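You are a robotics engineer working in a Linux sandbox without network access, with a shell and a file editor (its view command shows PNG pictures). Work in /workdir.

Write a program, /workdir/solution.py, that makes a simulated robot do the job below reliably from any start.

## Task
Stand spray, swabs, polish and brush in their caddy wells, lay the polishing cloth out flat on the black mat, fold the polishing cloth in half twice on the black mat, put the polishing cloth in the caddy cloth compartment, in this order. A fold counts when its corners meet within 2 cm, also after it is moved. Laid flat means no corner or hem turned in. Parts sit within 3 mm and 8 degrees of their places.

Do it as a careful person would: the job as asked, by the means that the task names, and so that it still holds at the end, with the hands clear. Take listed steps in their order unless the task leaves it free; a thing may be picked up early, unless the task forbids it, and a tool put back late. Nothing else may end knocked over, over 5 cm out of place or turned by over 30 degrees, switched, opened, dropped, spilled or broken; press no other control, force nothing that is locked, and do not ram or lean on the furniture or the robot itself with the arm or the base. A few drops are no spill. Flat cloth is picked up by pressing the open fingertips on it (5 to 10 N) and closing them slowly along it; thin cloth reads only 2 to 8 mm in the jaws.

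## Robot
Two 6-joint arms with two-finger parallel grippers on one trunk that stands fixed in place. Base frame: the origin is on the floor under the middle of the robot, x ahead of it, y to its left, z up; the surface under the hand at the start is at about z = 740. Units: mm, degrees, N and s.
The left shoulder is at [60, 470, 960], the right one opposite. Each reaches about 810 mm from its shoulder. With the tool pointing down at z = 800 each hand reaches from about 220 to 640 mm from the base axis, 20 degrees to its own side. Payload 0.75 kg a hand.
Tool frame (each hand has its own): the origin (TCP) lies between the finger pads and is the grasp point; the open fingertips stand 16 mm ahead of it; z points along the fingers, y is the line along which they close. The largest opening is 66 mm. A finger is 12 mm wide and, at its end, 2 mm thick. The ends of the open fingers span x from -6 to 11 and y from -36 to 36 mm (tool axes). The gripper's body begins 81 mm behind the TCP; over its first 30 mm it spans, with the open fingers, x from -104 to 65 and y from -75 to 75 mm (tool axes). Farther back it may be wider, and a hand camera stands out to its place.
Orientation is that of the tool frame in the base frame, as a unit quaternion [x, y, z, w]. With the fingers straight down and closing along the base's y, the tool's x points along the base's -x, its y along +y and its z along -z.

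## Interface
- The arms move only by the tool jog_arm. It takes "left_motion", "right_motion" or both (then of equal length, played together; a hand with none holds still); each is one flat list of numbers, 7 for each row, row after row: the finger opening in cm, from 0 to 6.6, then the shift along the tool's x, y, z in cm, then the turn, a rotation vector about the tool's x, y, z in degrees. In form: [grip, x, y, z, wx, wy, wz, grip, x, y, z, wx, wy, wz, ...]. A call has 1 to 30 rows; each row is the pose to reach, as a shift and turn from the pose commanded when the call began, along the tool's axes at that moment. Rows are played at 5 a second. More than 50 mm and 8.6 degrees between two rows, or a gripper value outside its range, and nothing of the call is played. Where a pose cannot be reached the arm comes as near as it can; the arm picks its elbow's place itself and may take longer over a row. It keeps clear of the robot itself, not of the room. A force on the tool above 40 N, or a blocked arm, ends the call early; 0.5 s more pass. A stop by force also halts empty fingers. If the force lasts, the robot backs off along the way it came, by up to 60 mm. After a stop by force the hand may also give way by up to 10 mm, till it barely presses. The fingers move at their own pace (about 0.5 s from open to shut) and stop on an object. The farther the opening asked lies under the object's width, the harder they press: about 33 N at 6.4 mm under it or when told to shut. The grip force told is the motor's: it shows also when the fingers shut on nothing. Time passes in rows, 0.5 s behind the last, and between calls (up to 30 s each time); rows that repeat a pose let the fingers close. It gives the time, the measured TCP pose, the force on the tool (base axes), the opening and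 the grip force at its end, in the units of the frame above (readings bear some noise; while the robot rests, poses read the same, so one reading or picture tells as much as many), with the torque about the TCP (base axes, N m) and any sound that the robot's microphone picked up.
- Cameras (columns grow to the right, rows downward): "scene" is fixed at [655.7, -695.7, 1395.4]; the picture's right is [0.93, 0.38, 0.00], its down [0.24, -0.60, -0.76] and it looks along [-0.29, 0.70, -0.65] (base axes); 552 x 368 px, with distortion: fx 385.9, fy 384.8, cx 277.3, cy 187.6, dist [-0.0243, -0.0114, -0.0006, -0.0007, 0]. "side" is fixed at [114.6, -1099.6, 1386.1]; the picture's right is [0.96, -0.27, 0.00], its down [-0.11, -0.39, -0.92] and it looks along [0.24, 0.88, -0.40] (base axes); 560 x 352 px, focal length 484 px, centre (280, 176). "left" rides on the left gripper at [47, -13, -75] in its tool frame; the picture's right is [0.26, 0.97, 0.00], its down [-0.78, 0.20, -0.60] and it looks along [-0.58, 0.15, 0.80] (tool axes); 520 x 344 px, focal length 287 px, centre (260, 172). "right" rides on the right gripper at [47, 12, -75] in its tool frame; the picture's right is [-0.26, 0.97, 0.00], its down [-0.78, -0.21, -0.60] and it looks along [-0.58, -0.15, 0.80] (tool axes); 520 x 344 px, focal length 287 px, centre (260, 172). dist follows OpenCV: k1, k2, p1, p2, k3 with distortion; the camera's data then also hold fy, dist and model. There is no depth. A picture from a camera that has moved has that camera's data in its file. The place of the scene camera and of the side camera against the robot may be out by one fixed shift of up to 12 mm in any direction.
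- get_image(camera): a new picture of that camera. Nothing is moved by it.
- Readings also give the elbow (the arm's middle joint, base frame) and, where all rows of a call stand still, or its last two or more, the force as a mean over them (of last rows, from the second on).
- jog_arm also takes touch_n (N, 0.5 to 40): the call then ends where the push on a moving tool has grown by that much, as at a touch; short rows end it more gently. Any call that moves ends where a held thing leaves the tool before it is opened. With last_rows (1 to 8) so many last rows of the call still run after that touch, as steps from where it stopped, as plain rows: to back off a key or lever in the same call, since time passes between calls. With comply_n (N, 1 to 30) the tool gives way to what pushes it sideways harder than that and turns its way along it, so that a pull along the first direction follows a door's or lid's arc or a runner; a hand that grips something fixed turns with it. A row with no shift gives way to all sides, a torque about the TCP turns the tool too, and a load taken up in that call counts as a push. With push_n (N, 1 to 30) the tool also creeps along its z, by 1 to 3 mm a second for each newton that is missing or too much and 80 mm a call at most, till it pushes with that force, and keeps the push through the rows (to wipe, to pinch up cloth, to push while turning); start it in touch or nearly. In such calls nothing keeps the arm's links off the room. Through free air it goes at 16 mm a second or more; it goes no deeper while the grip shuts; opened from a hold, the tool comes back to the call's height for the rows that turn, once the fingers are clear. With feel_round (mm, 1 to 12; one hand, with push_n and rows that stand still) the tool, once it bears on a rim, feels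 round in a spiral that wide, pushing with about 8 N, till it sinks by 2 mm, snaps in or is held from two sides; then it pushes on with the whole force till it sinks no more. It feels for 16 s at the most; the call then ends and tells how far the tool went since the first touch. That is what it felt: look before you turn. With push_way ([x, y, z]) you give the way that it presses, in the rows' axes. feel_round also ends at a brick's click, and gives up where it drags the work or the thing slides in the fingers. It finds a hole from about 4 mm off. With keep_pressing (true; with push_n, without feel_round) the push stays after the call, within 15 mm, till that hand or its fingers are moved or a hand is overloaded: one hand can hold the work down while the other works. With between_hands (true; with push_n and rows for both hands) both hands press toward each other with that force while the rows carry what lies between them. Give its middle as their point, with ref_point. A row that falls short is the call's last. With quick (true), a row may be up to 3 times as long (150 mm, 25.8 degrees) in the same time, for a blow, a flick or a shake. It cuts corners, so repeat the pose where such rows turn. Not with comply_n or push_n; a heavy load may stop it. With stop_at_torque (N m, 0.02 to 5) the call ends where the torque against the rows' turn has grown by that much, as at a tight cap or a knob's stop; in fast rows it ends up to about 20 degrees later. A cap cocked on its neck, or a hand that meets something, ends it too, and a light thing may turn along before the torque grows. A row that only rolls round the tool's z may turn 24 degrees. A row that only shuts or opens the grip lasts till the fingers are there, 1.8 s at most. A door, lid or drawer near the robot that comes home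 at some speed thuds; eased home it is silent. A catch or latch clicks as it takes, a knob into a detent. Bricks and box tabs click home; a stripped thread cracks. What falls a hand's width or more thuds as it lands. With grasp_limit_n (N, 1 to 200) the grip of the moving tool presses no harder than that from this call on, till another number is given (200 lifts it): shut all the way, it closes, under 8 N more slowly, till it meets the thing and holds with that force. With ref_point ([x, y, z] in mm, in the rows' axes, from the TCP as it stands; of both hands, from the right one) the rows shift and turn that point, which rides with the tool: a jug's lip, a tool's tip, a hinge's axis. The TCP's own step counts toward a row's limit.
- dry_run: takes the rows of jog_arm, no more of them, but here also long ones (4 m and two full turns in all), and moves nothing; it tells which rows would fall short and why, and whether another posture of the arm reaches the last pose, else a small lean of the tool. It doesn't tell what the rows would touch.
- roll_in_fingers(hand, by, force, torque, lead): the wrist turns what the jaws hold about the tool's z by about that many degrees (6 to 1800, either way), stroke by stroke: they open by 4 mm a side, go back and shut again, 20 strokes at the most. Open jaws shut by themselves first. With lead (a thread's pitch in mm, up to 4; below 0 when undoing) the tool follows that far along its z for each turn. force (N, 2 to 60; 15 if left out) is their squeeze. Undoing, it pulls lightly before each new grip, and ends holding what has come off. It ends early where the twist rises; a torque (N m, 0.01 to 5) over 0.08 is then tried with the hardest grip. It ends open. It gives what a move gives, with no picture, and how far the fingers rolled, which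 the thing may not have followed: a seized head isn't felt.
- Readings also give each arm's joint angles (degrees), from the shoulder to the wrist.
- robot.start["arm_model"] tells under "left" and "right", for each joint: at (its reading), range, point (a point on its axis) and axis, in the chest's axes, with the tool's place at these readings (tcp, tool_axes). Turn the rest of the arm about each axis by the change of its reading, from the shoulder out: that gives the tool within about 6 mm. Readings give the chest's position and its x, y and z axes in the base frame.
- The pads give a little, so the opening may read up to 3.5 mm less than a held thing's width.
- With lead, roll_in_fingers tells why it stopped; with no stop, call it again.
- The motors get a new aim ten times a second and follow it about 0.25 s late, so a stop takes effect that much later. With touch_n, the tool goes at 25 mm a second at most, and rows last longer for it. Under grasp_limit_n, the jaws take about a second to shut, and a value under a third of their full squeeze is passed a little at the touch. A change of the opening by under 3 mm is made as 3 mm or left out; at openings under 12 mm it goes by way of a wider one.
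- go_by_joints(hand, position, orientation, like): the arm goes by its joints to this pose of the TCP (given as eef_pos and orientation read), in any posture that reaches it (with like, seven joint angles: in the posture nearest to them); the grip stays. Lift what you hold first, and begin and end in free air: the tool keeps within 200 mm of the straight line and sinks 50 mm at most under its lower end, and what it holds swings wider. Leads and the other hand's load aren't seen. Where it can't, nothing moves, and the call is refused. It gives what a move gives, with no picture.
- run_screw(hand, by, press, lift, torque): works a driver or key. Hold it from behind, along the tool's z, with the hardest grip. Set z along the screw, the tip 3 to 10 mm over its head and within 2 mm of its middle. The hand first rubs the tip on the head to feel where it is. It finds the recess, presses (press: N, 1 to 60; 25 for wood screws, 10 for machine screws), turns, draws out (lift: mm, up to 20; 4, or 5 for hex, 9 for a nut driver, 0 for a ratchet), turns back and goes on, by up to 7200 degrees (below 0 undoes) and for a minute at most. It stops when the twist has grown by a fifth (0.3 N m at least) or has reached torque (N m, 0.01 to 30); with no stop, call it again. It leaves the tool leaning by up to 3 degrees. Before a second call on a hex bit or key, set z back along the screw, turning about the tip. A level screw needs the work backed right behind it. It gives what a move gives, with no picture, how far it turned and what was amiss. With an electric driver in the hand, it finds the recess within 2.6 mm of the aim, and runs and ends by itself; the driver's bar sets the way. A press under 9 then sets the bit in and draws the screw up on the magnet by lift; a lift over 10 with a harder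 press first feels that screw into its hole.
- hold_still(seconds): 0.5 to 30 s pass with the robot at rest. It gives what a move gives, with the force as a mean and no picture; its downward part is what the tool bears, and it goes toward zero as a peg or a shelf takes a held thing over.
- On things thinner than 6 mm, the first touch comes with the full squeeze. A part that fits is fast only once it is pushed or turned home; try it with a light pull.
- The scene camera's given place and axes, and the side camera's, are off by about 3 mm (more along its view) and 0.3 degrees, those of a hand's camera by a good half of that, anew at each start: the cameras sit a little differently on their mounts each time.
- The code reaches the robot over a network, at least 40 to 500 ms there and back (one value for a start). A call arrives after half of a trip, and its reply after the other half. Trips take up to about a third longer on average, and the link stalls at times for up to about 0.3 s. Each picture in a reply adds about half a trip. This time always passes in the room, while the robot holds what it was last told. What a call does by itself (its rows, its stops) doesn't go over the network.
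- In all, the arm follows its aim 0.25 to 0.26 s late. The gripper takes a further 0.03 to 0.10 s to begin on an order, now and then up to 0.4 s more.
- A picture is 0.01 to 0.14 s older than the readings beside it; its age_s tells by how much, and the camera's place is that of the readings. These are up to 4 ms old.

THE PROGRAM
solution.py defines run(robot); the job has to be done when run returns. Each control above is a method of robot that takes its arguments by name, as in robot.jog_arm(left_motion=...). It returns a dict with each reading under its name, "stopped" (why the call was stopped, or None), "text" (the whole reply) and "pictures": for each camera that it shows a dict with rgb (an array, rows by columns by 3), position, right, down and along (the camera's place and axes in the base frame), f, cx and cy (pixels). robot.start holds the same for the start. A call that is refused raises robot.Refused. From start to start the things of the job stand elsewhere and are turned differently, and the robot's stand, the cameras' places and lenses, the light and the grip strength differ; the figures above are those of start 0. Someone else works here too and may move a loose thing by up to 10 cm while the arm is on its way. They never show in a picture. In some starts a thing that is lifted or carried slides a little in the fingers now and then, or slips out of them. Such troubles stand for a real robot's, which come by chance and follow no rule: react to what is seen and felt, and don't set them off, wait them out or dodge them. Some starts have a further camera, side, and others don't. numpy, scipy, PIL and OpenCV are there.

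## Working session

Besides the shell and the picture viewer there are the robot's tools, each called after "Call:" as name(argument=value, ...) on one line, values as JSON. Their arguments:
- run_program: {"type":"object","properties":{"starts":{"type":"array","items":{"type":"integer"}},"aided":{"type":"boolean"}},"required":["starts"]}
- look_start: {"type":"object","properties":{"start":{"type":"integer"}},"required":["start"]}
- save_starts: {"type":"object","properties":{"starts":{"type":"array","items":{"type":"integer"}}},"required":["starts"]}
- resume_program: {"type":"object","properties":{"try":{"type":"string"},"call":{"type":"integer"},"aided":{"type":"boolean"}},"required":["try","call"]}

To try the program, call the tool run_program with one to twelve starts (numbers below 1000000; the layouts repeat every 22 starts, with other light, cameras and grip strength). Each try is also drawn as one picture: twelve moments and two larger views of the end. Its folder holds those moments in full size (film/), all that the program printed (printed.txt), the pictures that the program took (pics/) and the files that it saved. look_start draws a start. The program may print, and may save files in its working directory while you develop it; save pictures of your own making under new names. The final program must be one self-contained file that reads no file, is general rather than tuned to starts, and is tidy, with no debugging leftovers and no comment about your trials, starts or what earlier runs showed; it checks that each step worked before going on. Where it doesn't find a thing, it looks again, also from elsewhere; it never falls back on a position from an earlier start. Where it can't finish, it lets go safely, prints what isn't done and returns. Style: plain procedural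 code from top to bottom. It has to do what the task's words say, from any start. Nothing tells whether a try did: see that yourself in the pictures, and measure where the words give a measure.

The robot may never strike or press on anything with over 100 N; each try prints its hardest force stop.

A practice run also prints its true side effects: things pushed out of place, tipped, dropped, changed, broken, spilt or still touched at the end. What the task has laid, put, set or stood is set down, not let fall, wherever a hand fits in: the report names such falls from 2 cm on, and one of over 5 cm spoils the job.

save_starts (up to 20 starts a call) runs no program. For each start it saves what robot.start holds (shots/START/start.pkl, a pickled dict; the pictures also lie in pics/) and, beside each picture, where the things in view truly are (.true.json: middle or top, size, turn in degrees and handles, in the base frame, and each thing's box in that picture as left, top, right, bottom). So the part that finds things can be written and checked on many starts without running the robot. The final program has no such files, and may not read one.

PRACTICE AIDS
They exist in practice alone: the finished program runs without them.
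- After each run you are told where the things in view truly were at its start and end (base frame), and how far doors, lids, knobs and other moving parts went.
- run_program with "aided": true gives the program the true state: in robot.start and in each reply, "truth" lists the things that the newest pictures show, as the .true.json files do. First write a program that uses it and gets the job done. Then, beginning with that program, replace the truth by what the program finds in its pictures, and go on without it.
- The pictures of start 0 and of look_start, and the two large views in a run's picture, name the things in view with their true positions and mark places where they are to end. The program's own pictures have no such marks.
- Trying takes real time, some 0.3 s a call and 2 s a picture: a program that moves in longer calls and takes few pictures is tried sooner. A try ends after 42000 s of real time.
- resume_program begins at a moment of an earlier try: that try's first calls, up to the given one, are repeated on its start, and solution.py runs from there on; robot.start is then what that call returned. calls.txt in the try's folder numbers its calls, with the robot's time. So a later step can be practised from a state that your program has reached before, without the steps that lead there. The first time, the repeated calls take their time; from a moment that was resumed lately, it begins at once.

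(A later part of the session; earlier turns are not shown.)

```bash
cd /workdir && cat src/c_hands.py src/z_main.py dev/v.py dev/tail.py dev/common.py
```

```text
# ---------------------------------------------------------------- handling cloth
# A grip is the place of the fingertips on the table with the tool's yaw and lean: (xy, yaw, lean).

# balls that enclose a hand: middle in the tool's frame, and radius
HAND_BALLS = np.array([(-80, 0, -112, 30), (0, -40, -95, 34), (0, 40, -95, 34), (45, 0, -85, 20),
                       (0, 0, -150, 45), (0, 0, -200, 45), (0, 0, -40, 26)], float)
PLATFORM_FRONT, PLATFORM_TOP = 173.0, 848.0
SIGN = {"left": 1, "right": -1}


def hand_gap(first, second):
    """The free room between two hands at these poses."""
    a, b = (p + HAND_BALLS[:, :3] @ axes.T for p, axes in (first, second))
    return (norm(a[:, None] - b) - HAND_BALLS[:, 3] - HAND_BALLS[:, 3:]).min()


def tip_pose(grip, height=0.0):
    """The tool pose whose lowest fingertip edge is this high over the grip's place."""
    xy, yaw, lean = grip
    axes = tool_axes(yaw, lean)
    return at(xy, TABLE + height) - TIP * axes[:, 2] - np.interp(lean, [-0.15, 0.15], [-6, 9]) * axes[:, 0], axes


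def clear_of_room(p, axes, lowest=CADDY_TOP):
    """The hand's body keeps off the robot's platform and the caddy, and elsewhere well above lowest."""
    middles, radii = p + HAND_BALLS[:-1, :3] @ axes.T, HAND_BALLS[:-1, 3:]
    over_caddy = (np.abs(to_frame(frame("caddy"), middles)) < CADDY_HALF + radii).all(1)
    x, _, z = (middles - radii).T
    return (z > np.where(x < PLATFORM_FRONT, PLATFORM_TOP, np.where(over_caddy, CADDY_TOP, lowest) + 12)).all()


def grip_options(hand, xy, yaws, turn=0.0, end=None):
    """The grips at a place that the hand reaches and can then turn on its way to end, each with a cost."""
    outward = heading(xy - SHOULDER[hand][:2])
    later = outward if end is None else heading(end - SHOULDER[hand][:2])
    options = []
    for yaw in outward + wrap(np.asarray(yaws) - outward):
        twist = max(abs(yaw - outward), abs(yaw + turn - later))
        for lean in np.radians(np.arange(-28, 41, 4)) if twist < 2.4 else []:
            poses = [tip_pose((xy, yaw, lean), height) for height in (0, 50)]
            if all(reachable(hand, *goal) for goal in poses) and clear_of_room(*poses[0]):
                options.append((abs(lean) + lean ** 2 + 0.05 * twist ** 2, (xy, yaw, lean)))
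    return sorted(options, key=lambda option: option[0])


def best_grips(options, room=17.0):
    """The cheapest grips of one or two hands that leave this room between them, or None."""
    for choice in sorted(product(*options.values()), key=lambda choice: sum(cost for cost, _ in choice)):
        grips = {hand: grip for hand, (_, grip) in zip(options, choice)}
        poses = [tip_pose(grip) for grip in grips.values()]
        read = [as_read(hand, *goal) for hand, goal in zip(grips, poses)]
        if len(grips) == 1 or min(hand_gap(*poses), hand_gap(*read)) > room:
            return grips
    return None


def tipped(axes, way, angle):
    """Tips the fingers towards the heading way."""
    return rot(angle * np.array([np.sin(way), -np.cos(way), 0])) @ axes


def air_pose(hand, grip, height, way=None, roll=0.0):
    """Holds the fingertips over a grip's place, tipped towards the heading way by roll, or as reach demands."""
    p, axes = tip_pose(grip, height)
    tip, outward = p + TIP * axes[:, 2], heading(p - SHOULDER[hand])
    way = outward if way is None else way
    limits = -0.6, max(0.6, roll + 0.1)
    tips = (tipped(tipped(axes, way, np.clip(angle, *limits)), outward, abs(angle - np.clip(angle, *limits)))
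            for angle in sorted(np.arange(-1.48, 1.5, 0.04), key=lambda angle: abs(angle - roll)))
    poses = ((tip - TIP * option[:, 2], option) for option in tips)
    return next((goal for goal in poses if reachable(hand, *goal) and (height > 60 or clear_of_room(*goal, TABLE))), (p, axes))


def shifted(grips, shift):
    return {hand: (xy + shift, yaw, lean) for hand, (xy, yaw, lean) in grips.items()}


def between(first, last, share):
    """Grips part of the way from first to last; the line between two hands turns rather than shortens."""
    middles = [np.mean([grip[0] for grip in grips.values()], 0) for grips in (first, last)]
    grips = {}
    for hand in first:
        a, b = first[hand][0] - middles[0], last[hand][0] - middles[1]
        arm = direction(heading(a) + share * wrap(heading(b) - heading(a))) * (norm(a) + share * (norm(b) - norm(a)))
        grips[hand] = (middles[0] + share * (middles[1] - middles[0]) + arm,
                       *(u + share * (v - u) for u, v in zip(first[hand][1:], last[hand][1:])))
    return grips


def lower(goals, slope=UP):
    """Takes the hands down a slope to their (position, axes) while working off the sideways error."""
    drop = max(pose(hand)[0][2] - goal[0][2] for hand, goal in goals.items())
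    for height in np.linspace(drop, 0, int(max(drop, 0) / 7) + 2)[1:]:
        for hand in goals:
            rebase(hand, 0.7, 0.4)
        move({hand: [(p + height * slope, axes)] for hand, (p, axes) in goals.items()}, 45 * norm(slope))


def press(hand, force):
    """Presses the fingertips down; they stay pressed until the hand is moved."""
    play({hand: [(*aim(hand), S.opening[hand])] * 10}, push_n=force,
         push_way=[float(v) for v in -S.command[hand][1][2]])


def work_fingers(hands, opening, force, anchor=np.zeros(3)):
    """Slowly takes the pressing fingertips to an opening; the finger on the side of anchor stays where it is."""
    for _ in range(3):
        count = int(max(abs(grip_width(hand) - opening) for hand in hands) / 4.5) + 2
        rows = {hand: [(aim(hand)[0] + anchor * (grip_width(hand) - width) / 2, aim(hand)[1], width)
                       for width in [*np.linspace(grip_width(hand), opening, count)[1:], opening]] for hand in hands}
        if not play(rows, **({"push_n": force} if force else {})):
            break


def hover(cloth, grips, opening, radius):
    """Brings the fingertips over their places, after a look at the outline within a radius of each.

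    Returns the poses just above the cloth, or None if it is no longer there.
    """
    move({hand: [air_pose(hand, grip, 170), air_pose(hand, grip, 115)] for hand, grip in grips.items()},
         openings={hand: opening for hand in grips})
    shifts = {hand: sight_shift(look(hand), cloth, grip[0], radius) for hand, grip in grips.items()}
    dbg("shifts", shifts)
    if any(shift is None for shift in shifts.values()):
        return None
    goals = {hand: tip_pose((xy + shifts[hand], yaw, lean), 6) for hand, (xy, yaw, lean) in grips.items()}
    move({hand: [(p + 35 * UP, axes)] for hand, (p, axes) in goals.items()})
    return goals


def touch_down(goals, force):
    lower(goals)
    for hand in goals if force else []:
        press(hand, force)
    dbg("pressed", {hand: (pose(hand)[0] - goals[hand][0], S.opening[hand] and snap(hand) and "") for hand in goals})


def rise(goals, height, speed=40.0):
    """Lifts pressing hands off the table, to this height above their (position, axes)."""
    move({hand: [(aim(hand)[0] + height * UP, aim(hand)[1])] for hand in goals}, speed)
    for hand in goals:
        rebase(hand, 0.8, 0.3)
    move({hand: [(p + height * UP, axes)] for hand, (p, axes) in goals.items()}, speed)


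def pinch(cloth, grips, opening, radius, force=7.0, thickest=5.0, anchor=np.zeros(3)):
    """Presses the open fingertips on the cloth and closes them along it; tells whether every hand holds it."""
    def holds():
        return all(0.7 < grip_width(hand) < thickest for hand in grips)

    goals = hover(cloth, grips, opening, radius)
    if not goals:
        return False
    touch_down(goals, force)
    work_fingers(grips, 0.0, force, anchor)
    goals = {hand: (p + anchor * opening / 2, axes) for hand, (p, axes) in goals.items()}
    if max(map(grip_width, grips)) > thickest:
        dbg("thick", [grip_width(hand) for hand in grips])
        play({hand: [(*aim(hand), 0.0)] * 10 for hand in grips})
    dbg("shut", [grip_width(hand) for hand in grips])
    if not holds():
        work_fingers(grips, opening + 6, force)
    rise(goals, 28)
    return holds()


def pinch_both_layers(cloth, grips):
    """The left hand lifts a spine into a ridge, and the right hand shuts round the ridge's open end.

    It does so just above the mat, as pressing would hold the lower layer back. Tells whether both hands hold.
    """
    goals = hover(cloth, grips, V["left"], 170)
    if not goals:
        return False
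    set_grip("right", V["right"], 2)
    (spine, axes), (hem, _) = goals.values()
    left, right = {"left": goals["left"]}, {"right": (hem - 2 * UP, goals["right"][1])}
    touch_down(left, 6.0)
    work_fingers(left, 0.0, 6.0)
    rise({"left": (spine + (V["lift"] ** 2 / 300 + 3) * at(unit(hem - spine), 0), axes)}, V["lift"])
    dbg("TRY tent", grip_width("left"), snap("right") and "", mism())
    lower(right)
    settle(right, 1.0)
    dbg("air", pose("right")[0] - right["right"][0], snap("right") and "")
    work_fingers(right, 0.0, 0)
    dbg("shut", [grip_width(hand) for hand in HANDS], snap("right") and "", mism())
    held = 0.7 < grip_width("left") < 6 and 2.9 < grip_width("right") < 6
    if not held:
        touch_down(left, 4.0)
        press("right", 4.0)
        work_fingers(HANDS, 62.0, 5.0)
    rise(goals, 28)
    return held


def slide(goals, ways):
    """Slides the pressing fingertips along level ways until they have truly got to their (position, axes)."""
    for _ in range(6):
        gaps = {hand: max((p - pose(hand)[0]) @ ways[hand], 0) for hand, (p, _) in goals.items()}
        if max(gaps.values()) < 1.2:
            break
        move({hand: [(aim(hand)[0] + gap * ways[hand], aim(hand)[1])] for hand, gap in gaps.items()}, 15)


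def carry(stations, way, speed):
    """Takes the holding hands through stations of (grips, height, roll towards the heading way)."""
    move({hand: [air_pose(hand, grips[hand], height, way, roll) for grips, height, roll in stations]
          for hand in stations[0][0]}, speed)
    for hand in stations[0][0]:
        rebase(hand, 0.5, 0.3)


def drag_lay(grips, ends, way, path):
    """Lifts pinched cloth till it hangs, and lays it out behind the hands as they come back against the heading way.

    The path holds their distances from the ends, their heights and their rolls.
    """
    reach, top, _ = path[0]
    above = shifted(ends, min(reach, 210) * direction(way))
    carry([(grips, top / 2, 0), (grips, top, 0)], way, 90)
    carry([(between(grips, above, share), top, 0) for share in (0.25, 0.5, 0.75, 1)], way, 90)
    for index, (distance, height, roll) in enumerate(path):
        distance = next((d for d in range(distance, distance - 60, -10) if all(
            reachable(hand, *air_pose(hand, grip, height, way)) for hand, grip in shifted(ends, d * direction(way)).items())), distance)
        carry([(shifted(ends, distance * direction(way)), height, roll)], way, 80)
        if index == 0:
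            S.reading = S.robot.hold_still(seconds=1)
        if index in (0, len(path) - 1): dbg("hang" if index == 0 else "lay", [grip_width(hand) for hand in grips], mism(way))


def let_go(ends, way, height=7.0, roll=0.35):
    """Lowers the pinched cloth, opens the fingers and draws them back."""
    goals = {hand: air_pose(hand, grip, height, way, roll) for hand, grip in ends.items()}
    lower(goals)
    work_fingers(ends, 24.0, 0)
    backs = {hand: 30 * axes[:, 2] * reachable(hand, p - 20 * axes[:, 2], axes) for hand, (p, axes) in goals.items()}
    move({hand: [(at(p - backs[hand], p[2] + 42), axes)] for hand, (p, axes) in goals.items()}, 60)


def smooth_out(ends, inward, flap=0.0):
    """Sets a pinched hem down and spreads it out; flap is how much more than the hem hangs from the fingers.

    The fingertips land moving towards the heading inward, so that the hem stays behind instead of turning under.
    """
    sweep = (14 + 1.1 * flap) * at(direction(inward), 0)
    goals = {hand: tip_pose(grip, 5.0) for hand, grip in shifted(ends, sweep[:2]).items()}
    lower(goals, UP - sweep / (22 + flap))
    work_fingers(ends, 16.0, 0)
    for hand in ends:
        press(hand, 6.0)
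    dbg("down", mism())
    work_fingers(ends, 56.0, 6.0)
    rise(goals, 50, 80)


# ---------------------------------------------------------------- the job

def set_down():
    """Lowers whatever a hand still holds till it bears on something, and lets go of it."""
    for hand in HANDS:
        if S.opening[hand] < 1 and grip_width(hand) > 0.7:
            creep(hand, at(pose(hand)[0], TABLE + TIP + 8), aim(hand)[1], 6, free_above=np.inf)
            set_grip(hand, min(grip_width(hand) + 22, OPEN))


def run(robot):
    begin(robot); variant(STARTS.index(START))
    try:
        park(*HANDS)
        find_mat()
        find_caddy()
        for name in BOTTLES:
            stand_bottle(name)
        fold_and_stow_cloth()
    except (Unfinished, robot.Refused) as reason:
        set_down()
        undone = [name for name in BOTTLES if name not in S.filled] + ["polishing cloth"]
        print(f"Not done: {', '.join(undone)} ({reason})")
    park(*HANDS)
STARTS=[27,36,41,42,43,44,46,48,52,53,56,60]
def variant(k):
    V.update(steps=16,redo=int(k>4 and k not in (6,9)),redo1=int(k in (6,9)),by='spine' if k in (7,10) else 'corner',left=60.0,right=[45.0,52.0][k%2],lift=[22,14][k//2%2],wide=[4,10,7][k//4])
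    dbg('variant',{k:V[k] for k in ('redo','redo1','by','right','lift','wide')})

# ================= development harness
import pickle as _pickle, traceback as _tb, time as _time
np.set_printoptions(precision=1, suppress=True, linewidth=220)
_LOG = []; _OUT = []
def dbg(*a):
    s = f"[{len(_LOG)} t{S.reading['time_s']:.0f}] " + " ".join(f"{x:.2f}" if isinstance(x, (float, np.floating)) else str(x) for x in a)
    _OUT.append(s)
    if getattr(S, 'echo', False): print(s)
def truth(name):
    for t in getattr(S, 'truth', []):
        if t['name'].startswith(name): return t
def tcloth():
    t = truth('polishing')
    return (np.array(t['own_corners']).astype(int).tolist(), t['lies_open'], t['top_z']) if t else None
TRUE = {'spray': 'spray', 'swabs': 'swab', 'polish': 'polish b', 'brush': 'lens'}
def checkpoint(name, **extra):
    dbg('CHECKPOINT', name); _pickle.dump(({k: v for k, v in vars(S).items() if k not in ('robot', 'views')}, extra), open(f'cp_{name}.pkl', 'wb'))
def restore(robot, path):
    st, extra = _pickle.load(open('/workdir/runs/' + path, 'rb')); vars(S).update(st); S.robot = robot; return extra
class _Proxy:
    def __init__(self, robot):
        self._r = robot; self.start = robot.start; self.Refused = robot.Refused
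        S.truth = robot.start.get('truth', [])
    def __getattr__(self, name):
        def call(**kw):
            r = getattr(self._r, name)(**kw)
            if 'truth' in r: S.truth = r['truth']
            slim = dict(r); slim['pictures'] = {k: {a: b for a, b in p.items() if a != 'rgb'} for k, p in r.get('pictures', {}).items()}
            if name != 'dry_run':
                _LOG.append((name, kw, slim))
                extra = [l for l in r.get('text', '').split('\n') if l and not l.startswith(('left_', 'right_', 'chest', 'time_s', 'taken', 'stops so far', 'stopped in', 'left joints', 'right joints'))]
                if extra or r.get('stopped'): dbg('   REPLY', r.get('stopped'), extra)
            return r
        return call
_run = run
def run(robot):
    t0 = _time.time()
    try: _run(_Proxy(robot))
    except Exception:
        _OUT.append(_tb.format_exc()); print(_tb.format_exc()[-60:])
    finally:
        _OUT.append(f'real {_time.time() - t0:.0f}')
        _pickle.dump((robot.start, _LOG, {k: v for k, v in vars(S).items() if k not in ('robot', 'views')}), open('log.pkl', 'wb')); open('dbg.txt', 'w').write('\n'.join(_OUT) + '\n')


import os
START=int(os.getcwd().split('start')[-1].split('_')[0]) if 'start' in os.getcwd() else 0
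V={}
def mism(way=None):
    snap('scene'); t=truth('polishing')
    if not t: return ''
    c=np.array(t['own_corners']); d=lambda i,j:int(norm(c[i]-c[j]))
    out='D%d,%d,%d,%d,%d,%d top%d'%(d(0,3),d(1,2),d(0,1),d(3,2),d(0,2),d(1,3),t['top_z']-740)
    if way is not None:
        l=np.c_[to_frame(np.r_[c[:,:2].mean(0),way],c),c[:,2]-740]; out+=' '+''.join('(%d,%d,%d)'%tuple(np.round(p)) for p in l)
    return out
def true_corner(p,r=25):
    t=truth('polishing')
    if not t: return ''
    d=norm(np.array(t['own_corners'])[:,:2]-p); return 'c%d:%d'%(d.argmin(),d.min()) if d.min()<r else ''
def report(history,cloth,box):
    I=lambda v:','.join('%d'%round(x) for x in v); m=mism(box.yaw if cloth.share<0.56 and history[-1:] and history[-1][:4] in('fold','stow') else None); t=truth('polishing')
    dbg('SEE',(history or ['-'])[-1],'s%.2f'%cloth.share,'%dx%d'%(box.depth,box.width),'S'+I(box.sides),'d'+I(box.dents),'h%d'%box.hollow,'o%.2f'%t['lies_open'] if t else '',m,'|',np.degrees(box.yaw),to_frame(frame('mat'),cloth.middle),tcloth())
def local(xy,way):
    snap('scene'); t=truth('polishing')
    if not t: return ''
    c=np.array(t['own_corners']); return ''.join('(%d,%d,%d)'%tuple(np.round(p)) for p in np.c_[to_frame(np.r_[xy,way],c),c[:,2]-740])
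```

```bash
cd /workdir && cat src/a_core.py
```

```text
"""Stands four bottles in their caddy wells, then spreads, folds and stows the polishing cloth.

Lengths are in mm and angles in radians unless a name says otherwise. Poses are true poses in the
base frame: the arms' joint offsets are estimated from the edges of the mat and the caddy.
"""
from itertools import permutations, product
from types import SimpleNamespace

import cv2
import numpy as np
from scipy.ndimage import gaussian_filter1d, map_coordinates, maximum_filter1d
from scipy.spatial.transform import Rotation

HANDS = ("left", "right")
UP = np.array([0.0, 0.0, 1.0])
TABLE = 740.0
OPEN = 66.0
TIP = 16.0
SHOULDER = {"left": np.array([60.0, 470.0, 960.0]), "right": np.array([60.0, -470.0, 960.0])}
UPPER_ARM = np.array([59.55, 0.0, 300.0])
FOREARM = 300.0
WRIST_TO_TCP = 200.0
REACH = 588.0
TRUNK_FRONT, TRUNK_SIDE, TRUNK_TOP = 226.0, 300.0, 1045.0
HAND_CAMERA = {"left": (np.array([47.0, -13.0, -75.0]), np.array([-0.577, 0.154, 0.802])),
               "right": (np.array([47.0, 13.0, -75.0]), np.array([-0.577, -0.154, 0.802]))}

MAT_HALF = np.array([235.0, 198.0])
CADDY_HALF = np.array([102.0, 142.0])
CADDY_TOP = TABLE + 26.0
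CADDY_FLOOR = TABLE + 4.0
COMPARTMENT = np.array([0.0, -40.0])
# x, y and radius of each well in the caddy's frame
WELLS = {"spray": (73.5, 99.4, 16.35), "swabs": (23.5, 99.4, 13.45),
         "polish": (-24.3, 99.4, 12.5), "brush": (-69.15, 99.4, 9.5)}

# Layout of the estimated state: per hand six joint offsets and the camera's turn and shift,
# the scene camera's turn and shift, and x, y and yaw of the mat and of the caddy.
SLOT = {"left": slice(0, 12), "right": slice(12, 24), "scene": slice(24, 30),
        "mat": slice(30, 33), "caddy": slice(33, 36)}
HAND_SIGMA = np.r_[[0.017] * 3, [0.045] * 3, [0.003] * 3, [1.5] * 3]
STATE_SIGMA = np.r_[HAND_SIGMA, HAND_SIGMA, [0.006] * 3, [7.0] * 3, [15.0, 15.0, 0.04] * 2]
JOINT_PLAY = 0.002

S = SimpleNamespace()


class Unfinished(Exception):
    """A step could not be done."""


# ---------------------------------------------------------------- geometry

def rot(vector):
    return Rotation.from_rotvec(vector).as_matrix()


def rotvec(matrix):
    return Rotation.from_matrix(matrix).as_rotvec()


def rz(a):
    return np.array([[np.cos(a), -np.sin(a), 0], [np.sin(a), np.cos(a), 0], [0, 0, 1]])


def ry(a):
    return np.array([[np.cos(a), 0, np.sin(a)], [0, 1, 0], [-np.sin(a), 0, np.cos(a)]])


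def norm(v):
    return np.linalg.norm(v, axis=-1)


def unit(v):
    return v / (norm(v)[..., None] + 1e-9)


def heading(v):
    return np.arctan2(v[1], v[0])


def direction(a):
    return np.array([np.cos(a), np.sin(a)])


def wrap(a):
    return (a + np.pi) % (2 * np.pi) - np.pi


def ramp(value, low, high):
    return np.clip((value - low) / (high - low), 0, 1)


def at(xy, z):
    xy = np.asarray(xy, float)[..., :2]
    return np.concatenate([xy, np.broadcast_to(z, xy.shape[:-1])[..., None]], -1)


def from_frame(frame, xy):
    return np.asarray(xy, float) @ rz(frame[2])[:2, :2].T + frame[:2]


def to_frame(frame, xy):
    return (np.asarray(xy, float)[..., :2] - frame[:2]) @ rz(frame[2])[:2, :2]


def frame(body):
    return S.x[SLOT[body]]


def tool_axes(yaw, lean=0.0):
    """Fingers down, leaning towards the heading yaw and closing level, across that heading."""
    return rz(yaw) @ ry(np.pi - lean)


def leaning(hand, point, yaw, lean):
    """Fingers closing across the heading yaw, then leaning away from the shoulder."""
    outward = heading(point - SHOULDER[hand])
    return rot(lean * np.array([np.sin(outward), -np.cos(outward), 0])) @ tool_axes(yaw)


def forward(hand, q):
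    upper = rz(q[0]) @ ry(q[1])
    lower = upper @ ry(q[2])
    axes = lower @ rz(q[3]) @ ry(q[4]) @ rz(q[5])
    return SHOULDER[hand] + upper @ UPPER_ARM + FOREARM * lower[:, 2] + WRIST_TO_TCP * axes[:, 2], axes


def inverse(hand, p, axes):
    wrist = p - WRIST_TO_TCP * axes[:, 2] - SHOULDER[hand]
    a, b, d = norm(UPPER_ARM), FOREARM, norm(wrist)
    slope = np.arctan2(norm(wrist[:2]), wrist[2])
    upper = slope - np.arccos(np.clip((a * a + d * d - b * b) / (2 * a * d), -1, 1))
    lower = slope + np.arccos(np.clip((b * b + d * d - a * a) / (2 * b * d), -1, 1))
    shoulder = upper - np.arctan2(UPPER_ARM[0], UPPER_ARM[2])
    rest = (rz(heading(wrist)) @ ry(lower)).T @ axes
    roll = wrap(2 * heading(rest[:, 2])) / 2
    rest = rz(-roll) @ rest
    return np.array([heading(wrist), shoulder, lower - shoulder, roll,
                     np.arctan2(rest[0, 2], rest[2, 2]), np.arctan2(rest[1, 0], rest[1, 1])])


def reachable(hand, p, axes):
    """The pose lies well inside the arm's range and away from the stretched wrist."""
    if not 190 < norm(p - WRIST_TO_TCP * axes[:, 2] - SHOULDER[hand]) < REACH:
        return False
    q = np.degrees(inverse(hand, p, axes))
    p, axes = as_read(hand, p, axes)
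    x, y, z = p - WRIST_TO_TCP * axes[:, 2]
    at_trunk = x < TRUNK_FRONT and abs(y) < TRUNK_SIDE and z < TRUNK_TOP
    return not at_trunk and q[1] < 66 and 10 < q[4] < 118 and abs(q[3]) < 70 and abs(q[5]) < 160


def offset_pose(hand, q, offsets, p, axes):
    """Carries a pose that rides on the hand along with a change of the joint angles q."""
    (p0, axes0), (p1, axes1) = forward(hand, q), forward(hand, q + offsets)
    turn = axes1 @ axes0.T
    return p1 + turn @ (p - p0), turn @ axes


# ---------------------------------------------------------------- moving the arms

def joints(hand):
    q = np.radians(S.reading[hand + "_joint angles"])[[0, 1, 3, 4, 5, 6]]
    return q * [-1, 1, 1, -1, 1, -1] if hand == "left" else q


def pose(hand):
    """Where the tool truly is."""
    axes = Rotation.from_quat(S.reading[hand + "_orientation"]).as_matrix()
    return offset_pose(hand, joints(hand), S.x[SLOT[hand]][:6], np.array(S.reading[hand + "_eef_pos"]), axes)


def as_read(hand, p, axes):
    return offset_pose(hand, inverse(hand, p, axes), -S.x[SLOT[hand]][:6], p, axes)


def aim(hand):
    """The true pose that the present command stands for."""
    p, axes = S.command[hand]
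    return offset_pose(hand, inverse(hand, p, axes), S.x[SLOT[hand]][:6], p, axes)


def rebase(hand, gain=1.0, turn_gain=0.0):
    """Takes a share of the tool's lag behind its command into the following moves."""
    p, axes = S.command[hand]
    read_axes = Rotation.from_quat(S.reading[hand + "_orientation"]).as_matrix()
    S.command[hand] = (p + gain * (np.array(S.reading[hand + "_eef_pos"]) - p),
                       rot(turn_gain * rotvec(read_axes @ axes.T)) @ axes)


def grip_width(hand):
    return S.reading[hand + "_grip_width"]


def play(rows, **options):
    """Plays rows of (position, axes, opening) for each hand; returns why it stopped, or None."""
    for first in range(0, max(map(len, rows.values())), 30):
        motions, last = {}, {}
        for hand, poses in rows.items():
            p0, axes0 = S.command[hand]
            motion = []
            for p, axes, opening in poses[first:first + 30]:
                p, axes = as_read(hand, p, axes)
                motion += [opening / 10, *(axes0.T @ (p - p0) / 10), *np.degrees(rotvec(axes0.T @ axes))]
                last[hand] = (p, axes), opening
            motions[hand + "_motion"] = [float(v) for v in motion]
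        S.reading = S.robot.jog_arm(**motions, **options)
        for hand in rows:
            S.command[hand], S.opening[hand] = last[hand]
            if S.reading["stopped"]:
                rebase(hand, 1.0, 1.0)
        if S.reading["stopped"]:
            return S.reading["stopped"]
    return None


def move(paths, speed=200.0, openings=None, **options):
    """Moves one or both hands in step along straight lines through lists of (position, axes)."""
    rows = {hand: [] for hand in paths}
    now = {hand: aim(hand) for hand in paths}
    for goals in zip(*paths.values()):
        goals = dict(zip(paths, goals))
        turns = {hand: rotvec(goals[hand][1] @ now[hand][1].T) for hand in paths}
        count = max(max(norm(goals[hand][0] - now[hand][0]) / (speed / 5), norm(turns[hand]) / 0.125)
                    for hand in paths)
        for hand, (p, axes) in now.items():
            opening = float((openings or {}).get(hand, S.opening[hand]))
            for s in np.linspace(0, 1, int(count) + 2)[1:]:
                rows[hand].append((p + s * (goals[hand][0] - p), rot(s * turns[hand]) @ axes, opening))
        now = goals
    return play(rows, **options)


def go(hand, p, axes=None, speed=200.0, opening=None, **options):
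    axes = aim(hand)[1] if axes is None else axes
    openings = None if opening is None else {hand: opening}
    return move({hand: [(np.asarray(p, float), axes)]}, speed, openings, **options)


def settle(goals, tolerance=1.5, tries=4):
    """Works off the joints' friction until each hand is at its (position, axes)."""
    for _ in range(tries):
        if all(norm(pose(hand)[0] - goal[0]) < tolerance for hand, goal in goals.items()):
            break
        for hand in goals:
            rebase(hand, 0.85, 0.5)
        move({hand: [goal] for hand, goal in goals.items()})


def set_grip(hand, opening, rows=3, **options):
    play({hand: [(*aim(hand), opening)] * rows}, **options)


def travel(hand, p, axes, clear, speed=200.0, opening=None):
    """Goes to a pose by way of the height clear."""
    p0, axes0 = aim(hand)
    path = [(at(p0, clear), axes0)] if p0[2] < clear - 5 else []
    path += [(at(p, clear), axes)] if p[2] < clear - 5 else []
    stopped = move({hand: path + [(p, axes)]}, speed, None if opening is None else {hand: opening})
    if not stopped:
        rebase(hand, 0.4, 0.3)
    return stopped


def park(*hands):
    """Takes the empty hands back to their own sides, high above the table, and opens them."""
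    paths = {}
    for hand in hands:
        p, axes = aim(hand)
        side = np.sign(SHOULDER[hand][1])
        inward = at(unit(SHOULDER[hand][:2] - p[:2]), 0) * 25 * (norm(SHOULDER[hand][:2] - p[:2]) > 500)
        paths[hand] = [(at(p + inward, max(p[2], TABLE + 160)), axes),
                       (np.array([330.0, side * 340, TABLE + 290]), tool_axes(-side * 0.45))]
    move(paths, openings={hand: OPEN for hand in hands})


# ---------------------------------------------------------------- cameras

def finger_free(hand, opening, shape):
    """The pixels of a hand camera that its fingers do not cover."""
    a = np.array([263 - 1.45 * opening, 107 - 0.36 * opening])
    b = np.array([263 + 1.40 * opening, 107 + 0.35 * opening])
    shut = OPEN - opening
    fingers = [[a + [8, -8], [0, np.interp(opening, [40, 66], [104, 84])], [0, 344],
                [56 + 2.9 * shut, 344], a + [9, 30]],
               [b + [0, -9], [520, 208 - 0.27 * shut], [520, 344], [371 - 1.9 * shut, 344], b + [-19, 20]]]
    free = np.ones(shape, np.float32)
    for outline in fingers:
        cv2.fillPoly(free, [np.round(outline).astype(np.int32)], 0)
    return free if hand == "left" else np.ascontiguousarray(free[:, ::-1])


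def make_view(name, picture):
    rgb = (picture["rgb"] * S.balance[name]).astype(np.float32)
    mean = rgb.mean(2) + 10
    view = SimpleNamespace(
        name=name, raw=picture["rgb"], rgb=rgb, light=mean, colourful=(rgb.max(2) - rgb.min(2)) / mean,
        warm=(rgb[..., 0] - rgb[..., 2]) / mean, free=np.ones(mean.shape, np.float32),
        f=np.array([picture["f"], picture.get("fy", picture["f"])]),
        centre=np.array([picture["cx"], picture["cy"]]) - 0.5, dist=picture.get("dist", np.zeros(5)),
        given=(np.array(picture["position"], float), Rotation.from_matrix(
            np.array([picture["right"], picture["down"], picture["along"]]).T).as_matrix()))
    if name in HANDS:
        view.q = joints(name)
        view.free = finger_free(name, grip_width(name), mean.shape)
    view.p, view.axes = camera_pose(view, S.x)
    return view


def camera_pose(view, x, play_in_joints=0.0):
    own = x[SLOT[view.name]]
    p, axes = view.given
    p, axes = p + axes @ own[-3:], axes @ rot(own[-6:-3])
    return offset_pose(view.name, view.q, own[:6] + play_in_joints, p, axes) if view.name in HANDS else (p, axes)


def project(view, points, camera=None):
    p, axes = camera or (view.p, view.axes)
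    local = (points - p) @ axes
    depth = np.maximum(local[..., 2], 1.0)
    x, y = local[..., 0] / depth, local[..., 1] / depth
    k1, k2, p1, p2, k3 = view.dist
    r = np.minimum(x * x + y * y, 1.5)
    radial = 1 + r * (k1 + r * (k2 + r * k3))
    return np.stack([x * radial + 2 * p1 * x * y + p2 * (r + 2 * x * x),
                     y * radial + p1 * (r + 2 * y * y) + 2 * p2 * x * y], -1) * view.f + view.centre


def sample(image, pixels, order=1):
    return map_coordinates(image, [pixels[..., 1], pixels[..., 0]], order=order, mode="constant")


def table_grid(centre, half, step):
    xs, ys = (np.arange(c - h, c + h + step / 2, step) for c, h in zip(centre, half))
    return np.stack(np.meshgrid(xs, ys, indexing="ij"), -1)


def view_pose(hand, target, distance, yaw=None, row=0.0):
    """The steepest reachable pose whose camera sees the target from this distance.

    row turns the line of sight from the picture's middle towards its top (radians).
    """
    place, along = HAND_CAMERA[hand]
    sight = place + distance * unit(along + row * np.array([0.78, 1.3 * -along[1], 0.6]))
    yaw = heading(target - SHOULDER[hand]) if yaw is None else yaw
    for lean in np.radians(np.arange(-24, 40, 4)):
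        axes = leaning(hand, target, yaw, lean)
        if reachable(hand, target - axes @ sight, axes):
            return target - axes @ sight, axes
    return None


# ---------------------------------------------------------------- mat, caddy and self-calibration

def outline(half, step):
    """Points on a rectangle's sides, with their outward normals."""
    points, normals = [], []
    for normal in np.array([[1.0, 0], [-1, 0], [0, 1], [0, -1]]):
        length = half @ np.abs(normal[::-1])
        for s in np.linspace(6 - length, length - 6, int(2 * length / step)):
            points.append(normal * half + s * normal[::-1])
            normals.append(normal)
    return np.array(points), np.array(normals)


def landmarks(view):
    """Edge points of mat, caddy and wells: rows of x, y, normal, z and kind (0 mat, 1 caddy, 2 well)."""
    points, normals = outline(MAT_HALF + 0.3, 10)
    rows = [np.c_[points, normals, np.full(len(points), TABLE), np.zeros(len(points))]]
    points, normals = outline(CADDY_HALF - 0.4, 7)
    wall_seen = ((to_frame(frame("caddy"), view.p) - points) * normals).sum(1) > 0
    rows.append(np.c_[points, normals, np.where(wall_seen, TABLE, CADDY_TOP), np.ones(len(points))])
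    normals = direction(np.arange(24) * np.pi / 12).T
    for name, (x, y, radius) in WELLS.items():
        if name not in S.filled:
            rows.append(np.c_[[x, y] + radius * normals, normals, np.full(24, CADDY_TOP), np.full(24, 2)])
    return np.vstack(rows if S.caddy_known else rows[:1])


def landmark_points(marks, x, shift=0.0):
    xy = marks[:, :2] + shift
    return at(np.where(marks[:, 5:] == 0, from_frame(x[SLOT["mat"]], xy), from_frame(x[SLOT["caddy"]], xy)),
              marks[:, 4])


def landmark_pixels(view, marks, x, camera):
    """The landmarks' pixels and their outward normals in the picture."""
    pixels = project(view, landmark_points(marks, x), camera)
    along = project(view, landmark_points(marks, x, marks[:, [3, 2]] * [-1, 1]), camera) - pixels
    return pixels, unit(along[:, ::-1] * [-1, 1])


def strongest_step(profiles, allowed, offsets, least):
    """Sub-pixel place of the best rising step in each profile (sampled at half pixels)."""
    rise = np.where(allowed, profiles[:, 8:-4] - profiles[:, 4:-8], 0)
    offsets = offsets[6:-6]
    peak = (rise >= np.roll(rise, 1, 1)) & (rise >= np.roll(rise, -1, 1))
    score = peak * np.minimum(rise, 3 * least + 0.2 * rise) * (1 - 0.5 * (offsets / offsets[-1]) ** 2)
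    best = score[:, 1:-1].argmax(1) + 1
    rows = np.arange(len(rise))
    a, b, c = rise[rows, best - 1], rise[rows, best], rise[rows, best + 1]
    found = (score[rows, best] > least) & (a > 0) & (c > 0)
    return found, offsets[best] + 0.5 * np.clip((a - c) / (2 * (a - 2 * b + c) - 1e-6), -0.5, 0.5)


def measure_landmarks(view, marks, x, camera, span):
    """Searches across each edge; returns which could be seen, which were found, and where."""
    pixels, normals = landmark_pixels(view, marks, x, camera)
    offsets = np.arange(-span - 3, span + 3.1, 0.5)
    lines = pixels[:, None] + normals[:, None] * offsets[:, None]
    kind = marks[:, 5:]
    red, light = sample(view.rgb[..., 0], lines), sample(view.light, lines)
    profiles = np.where(kind == 0, red, np.where(kind == 1, red - sample(view.rgb[..., 2], lines), 2 * light))
    free, grey = sample(view.free, lines) > 0.99, sample(view.colourful, lines) < 0.35
    outside = np.where(kind == 2, grey[:, 12:] & (light[:, 12:] < 190), sample(view.warm, lines)[:, 10:-2] > 0.15)
    found, shift = strongest_step(profiles, free[:, :-12] & free[:, 12:] & grey[:, :-12] & outside, offsets, 15)
    return free.all(1), found, pixels + normals * shift[:, None], normals


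def jacobian(function, x, steps):
    base = function(x)
    return base, np.array([(function(x + step) - base) / step.sum() for step in np.diag(steps)]).T


def robust_fit(residual, x, prior, covariance, noise, outlier, rounds=3):
    """Gauss-Newton fit with a Gaussian prior; returns the estimate and its covariance."""
    information = np.linalg.inv(covariance)
    steps = 0.01 * np.sqrt(np.diag(covariance))
    for _ in range(rounds):
        r, slope = jacobian(residual, x, steps)
        weighted = slope.T / (1 + (r / outlier) ** 2) / noise ** 2
        hessian = weighted @ slope + information
        x = x - np.linalg.solve(hessian, weighted @ r + information @ (x - prior))
    return x, np.linalg.inv(hessian)


def coarse_turn(view, marks):
    """The turn of a hand camera that best lays the landmarks on the picture's edges."""
    pixels, normals = landmark_pixels(view, marks, S.x, None)
    near = (np.abs(pixels - view.centre) < view.centre + 60).all(1) & (marks[:, 5] < 2)
    points, normals = landmark_points(marks, S.x)[near][::2], normals[near][::2]
    pivot = forward(view.name, view.q)[0]
    steps = np.radians(np.arange(-9, 9.1, 1.0))
    turns = np.stack(np.meshgrid(steps, steps, steps), -1).reshape(-1, 3)
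    pixels = project(view, (points - pivot) @ rot(turns) + pivot)
    colour = cv2.GaussianBlur(np.clip(view.warm, 0.1, 0.4) / 0.3, (0, 0), 2)
    grey = cv2.GaussianBlur((view.colourful < 0.3).astype(np.float32), (0, 0), 2)
    inner, outer = pixels - 3 * normals, pixels + 3 * normals
    fit = (sample(colour, outer, 0) - sample(colour, inner, 0)) * sample(grey, inner, 0) - 0.1
    score = (fit * sample(view.free, inner, 0) * sample(view.free, outer, 0)).sum(1) - 10 * norm(turns)
    turn = rot(turns[score.argmax()])
    return pivot + turn @ (view.p - pivot), turn @ view.axes


def calibrate(view):
    """Refines the state and the view's pose from the edges in it; notes which share of them fits."""
    marks = landmarks(view)
    size = len(S.x)
    prior = np.r_[S.x, np.zeros(6)]
    covariance = np.diag(np.r_[np.zeros(size), np.full(6, JOINT_PLAY ** 2)])
    covariance[:size, :size] = S.covariance
    camera, spans = (view.p, view.axes), (7, 4, 2.5)
    if view.name not in S.calibrated:
        camera, spans = coarse_turn(view, marks) if view.name in HANDS else camera, (12, 7, 4, 2.5)
    x = prior
    for span in spans:
        seen, found, pixels, normals = measure_landmarks(view, marks, x, camera, span)

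        def residual(v):
            predicted = project(view, landmark_points(marks[found], v), camera_pose(view, v, v[size:]))
            return ((predicted - pixels[found]) * normals[found]).sum(1)

        if span == 12:
            x, _ = robust_fit(residual, x, prior, covariance, 4.0, 100.0, 2)
        x, fitted = robust_fit(residual, x, prior, covariance, span / 3, span / 5)
        camera = camera_pose(view, x, x[size:])
    good = found.copy()
    good[found] = np.abs(residual(x)) < 1.0
    view.hits = [int((good & (marks[:, 5] == kind)).sum()) for kind in range(3)]
    view.expected = [int((seen & (marks[:, 5] == kind)).sum()) for kind in range(3)]
    view.surprise = (x - prior) @ np.linalg.solve(covariance, x - prior)
    view.fits = good.sum() >= max(15, 0.3 * seen.sum()) and view.surprise < 60
    if not view.fits and sum(view.expected) > 20: dbg("cal", view.name, view.hits, view.expected, view.surprise, view.fits)
    if view.fits:
        S.x, S.covariance = x[:size], fitted[:size, :size]
        view.p, view.axes = camera
        S.calibrated.add(view.name)
        if not S.caddy_known:
            balance_white(view)
    return view


def balance_white(view):
    """Takes the mat's grey as the camera's neutral colour."""
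    pixels = project(view, at(from_frame(frame("mat"), table_grid((0, 0), MAT_HALF - 15, 10)), TABLE))
    pixels = pixels[(sample(view.free, pixels) > 0.99) & (sample(view.colourful, pixels) < 0.35)]
    if len(pixels) > 50:
        grey = np.array([np.median(sample(view.rgb[..., k], pixels)) for k in range(3)])
        S.balance[view.name] = S.balance[view.name] * grey.mean() / grey


def snap(name):
    return make_view(name, S.robot.get_image(camera=name)["pictures"][name])


def look(name):
    return calibrate(snap(name))


def search_body(views, body):
    """Finds the mat or the caddy as a grey rectangle in coloured surroundings; returns pose and score."""
    step = 4.0
    grid = table_grid((500, 50), (480, 640), step)
    half, z = (MAT_HALF, TABLE) if body == "mat" else (CADDY_HALF, CADDY_TOP - 10)
    total = sum(sample(view.free * np.clip((view.colourful - 0.3) / 0.1, -1, 1), project(view, at(grid, z)))
                for view in views)
    colour = np.clip(total, -1, 1).astype(np.float32)
    offsets = table_grid((0, 0), [step * int(norm(half) / step + 8)] * 2, step)
    best = (-np.inf, None)
    for yaw in np.radians(np.arange(-30, 31, 2)):
        beyond = (np.abs(to_frame(np.array([0, 0, yaw]), offsets)) - half).max(-1)
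        kernel = 1.0 * ((beyond > 0) & (beyond < 16)) - 1.0 * ((beyond < 0) & (beyond > -16)) - 0.05 * (beyond < 0)
        score = cv2.filter2D(colour, -1, (kernel / np.abs(kernel).sum()).astype(np.float32),
                             borderType=cv2.BORDER_CONSTANT)
        i, j = np.unravel_index(score.argmax(), score.shape)
        if score[i, j] > best[0]:
            best = (score[i, j], np.r_[grid[i, j], yaw])
    return best[1], best[0]


def loosen(body, place, yaw):
    """Widens the uncertainty of a body that may have moved."""
    S.covariance[SLOT[body], SLOT[body]] += np.diag(np.array([place, place, yaw]) ** 2)


def snap_at(hand, target, distance, yaw=None, row=0.0):
    """Takes a hand's camera to where it sees the target, or a place nearer to its shoulder."""
    inward = at(unit(SHOULDER[hand][:2] - target[:2]), 0)
    for shift in (0, 40, -40, 80, -80, 120, 160, 200, 260):
        goal = view_pose(hand, target + shift * inward, distance, yaw, row)
        if goal:
            travel(hand, *goal, clear=TABLE + 170)
            break
    return snap(hand)


def find_mat():
    """Finds the mat, and calibrates the cameras on its corners."""
    views = [snap("scene")]
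    for attempt in range(2):
        S.x[SLOT["mat"]] = search_body(views, "mat")[0]
        if calibrate(views[0]).fits:
            break
        views = [snap("scene")] + [snap_at(hand, at((450, SHOULDER[hand][1] / 5), TABLE), 420) for hand in HANDS]
        park(*HANDS)
    for hand in HANDS:
        side = np.sign(SHOULDER[hand][1])
        for xy, distance, turn in (((-170, 150), 330, 0.0), ((130, 150), 400, 0.5), ((-170, 150), 260, -0.7)):
            target = at(from_frame(frame("mat"), np.multiply(xy, [1, side])), TABLE)
            calibrate(snap_at(hand, target, distance, heading(target - SHOULDER[hand]) + side * turn))
        park(hand)
        if hand not in S.calibrated:
            raise Unfinished("the black mat was not found")


def find_caddy():
    """Finds the caddy beside the mat from three places above it."""
    S.caddy_known = False
    for distance in (380, 440):
        views = [snap_at("left", at(from_frame(frame("mat"), xy), TABLE), distance, row=row)
                 for xy, row in (((-60, 260), 0.1), ((60, 350), 0.25), ((-40, 430), 0.1))]
        S.x[SLOT["caddy"]], score = search_body(views, "caddy")
        S.covariance[SLOT["caddy"]] = S.covariance[:, SLOT["caddy"]] = 0
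        loosen("caddy", 8, 0.04)
        S.caddy_known = True
        dbg("caddy", frame("caddy"), score, truth("disc") and truth("disc")["centre"])
        if sum(calibrate(view).hits[1] for view in views) > 50:
            return
        S.caddy_known = False
    raise Unfinished("the caddy was not found")


def begin(robot):
    S.robot, S.reading = robot, robot.start
    S.x, S.covariance = np.zeros(len(STATE_SIGMA)), np.diag(STATE_SIGMA ** 2)
    S.command = {hand: pose(hand) for hand in HANDS}
    S.opening = {hand: OPEN for hand in HANDS}
    S.balance = {name: np.ones(3) for name in (*HANDS, "scene")}
    S.calibrated, S.filled, S.bottles, S.caddy_known = set(), set(), {}, False
```

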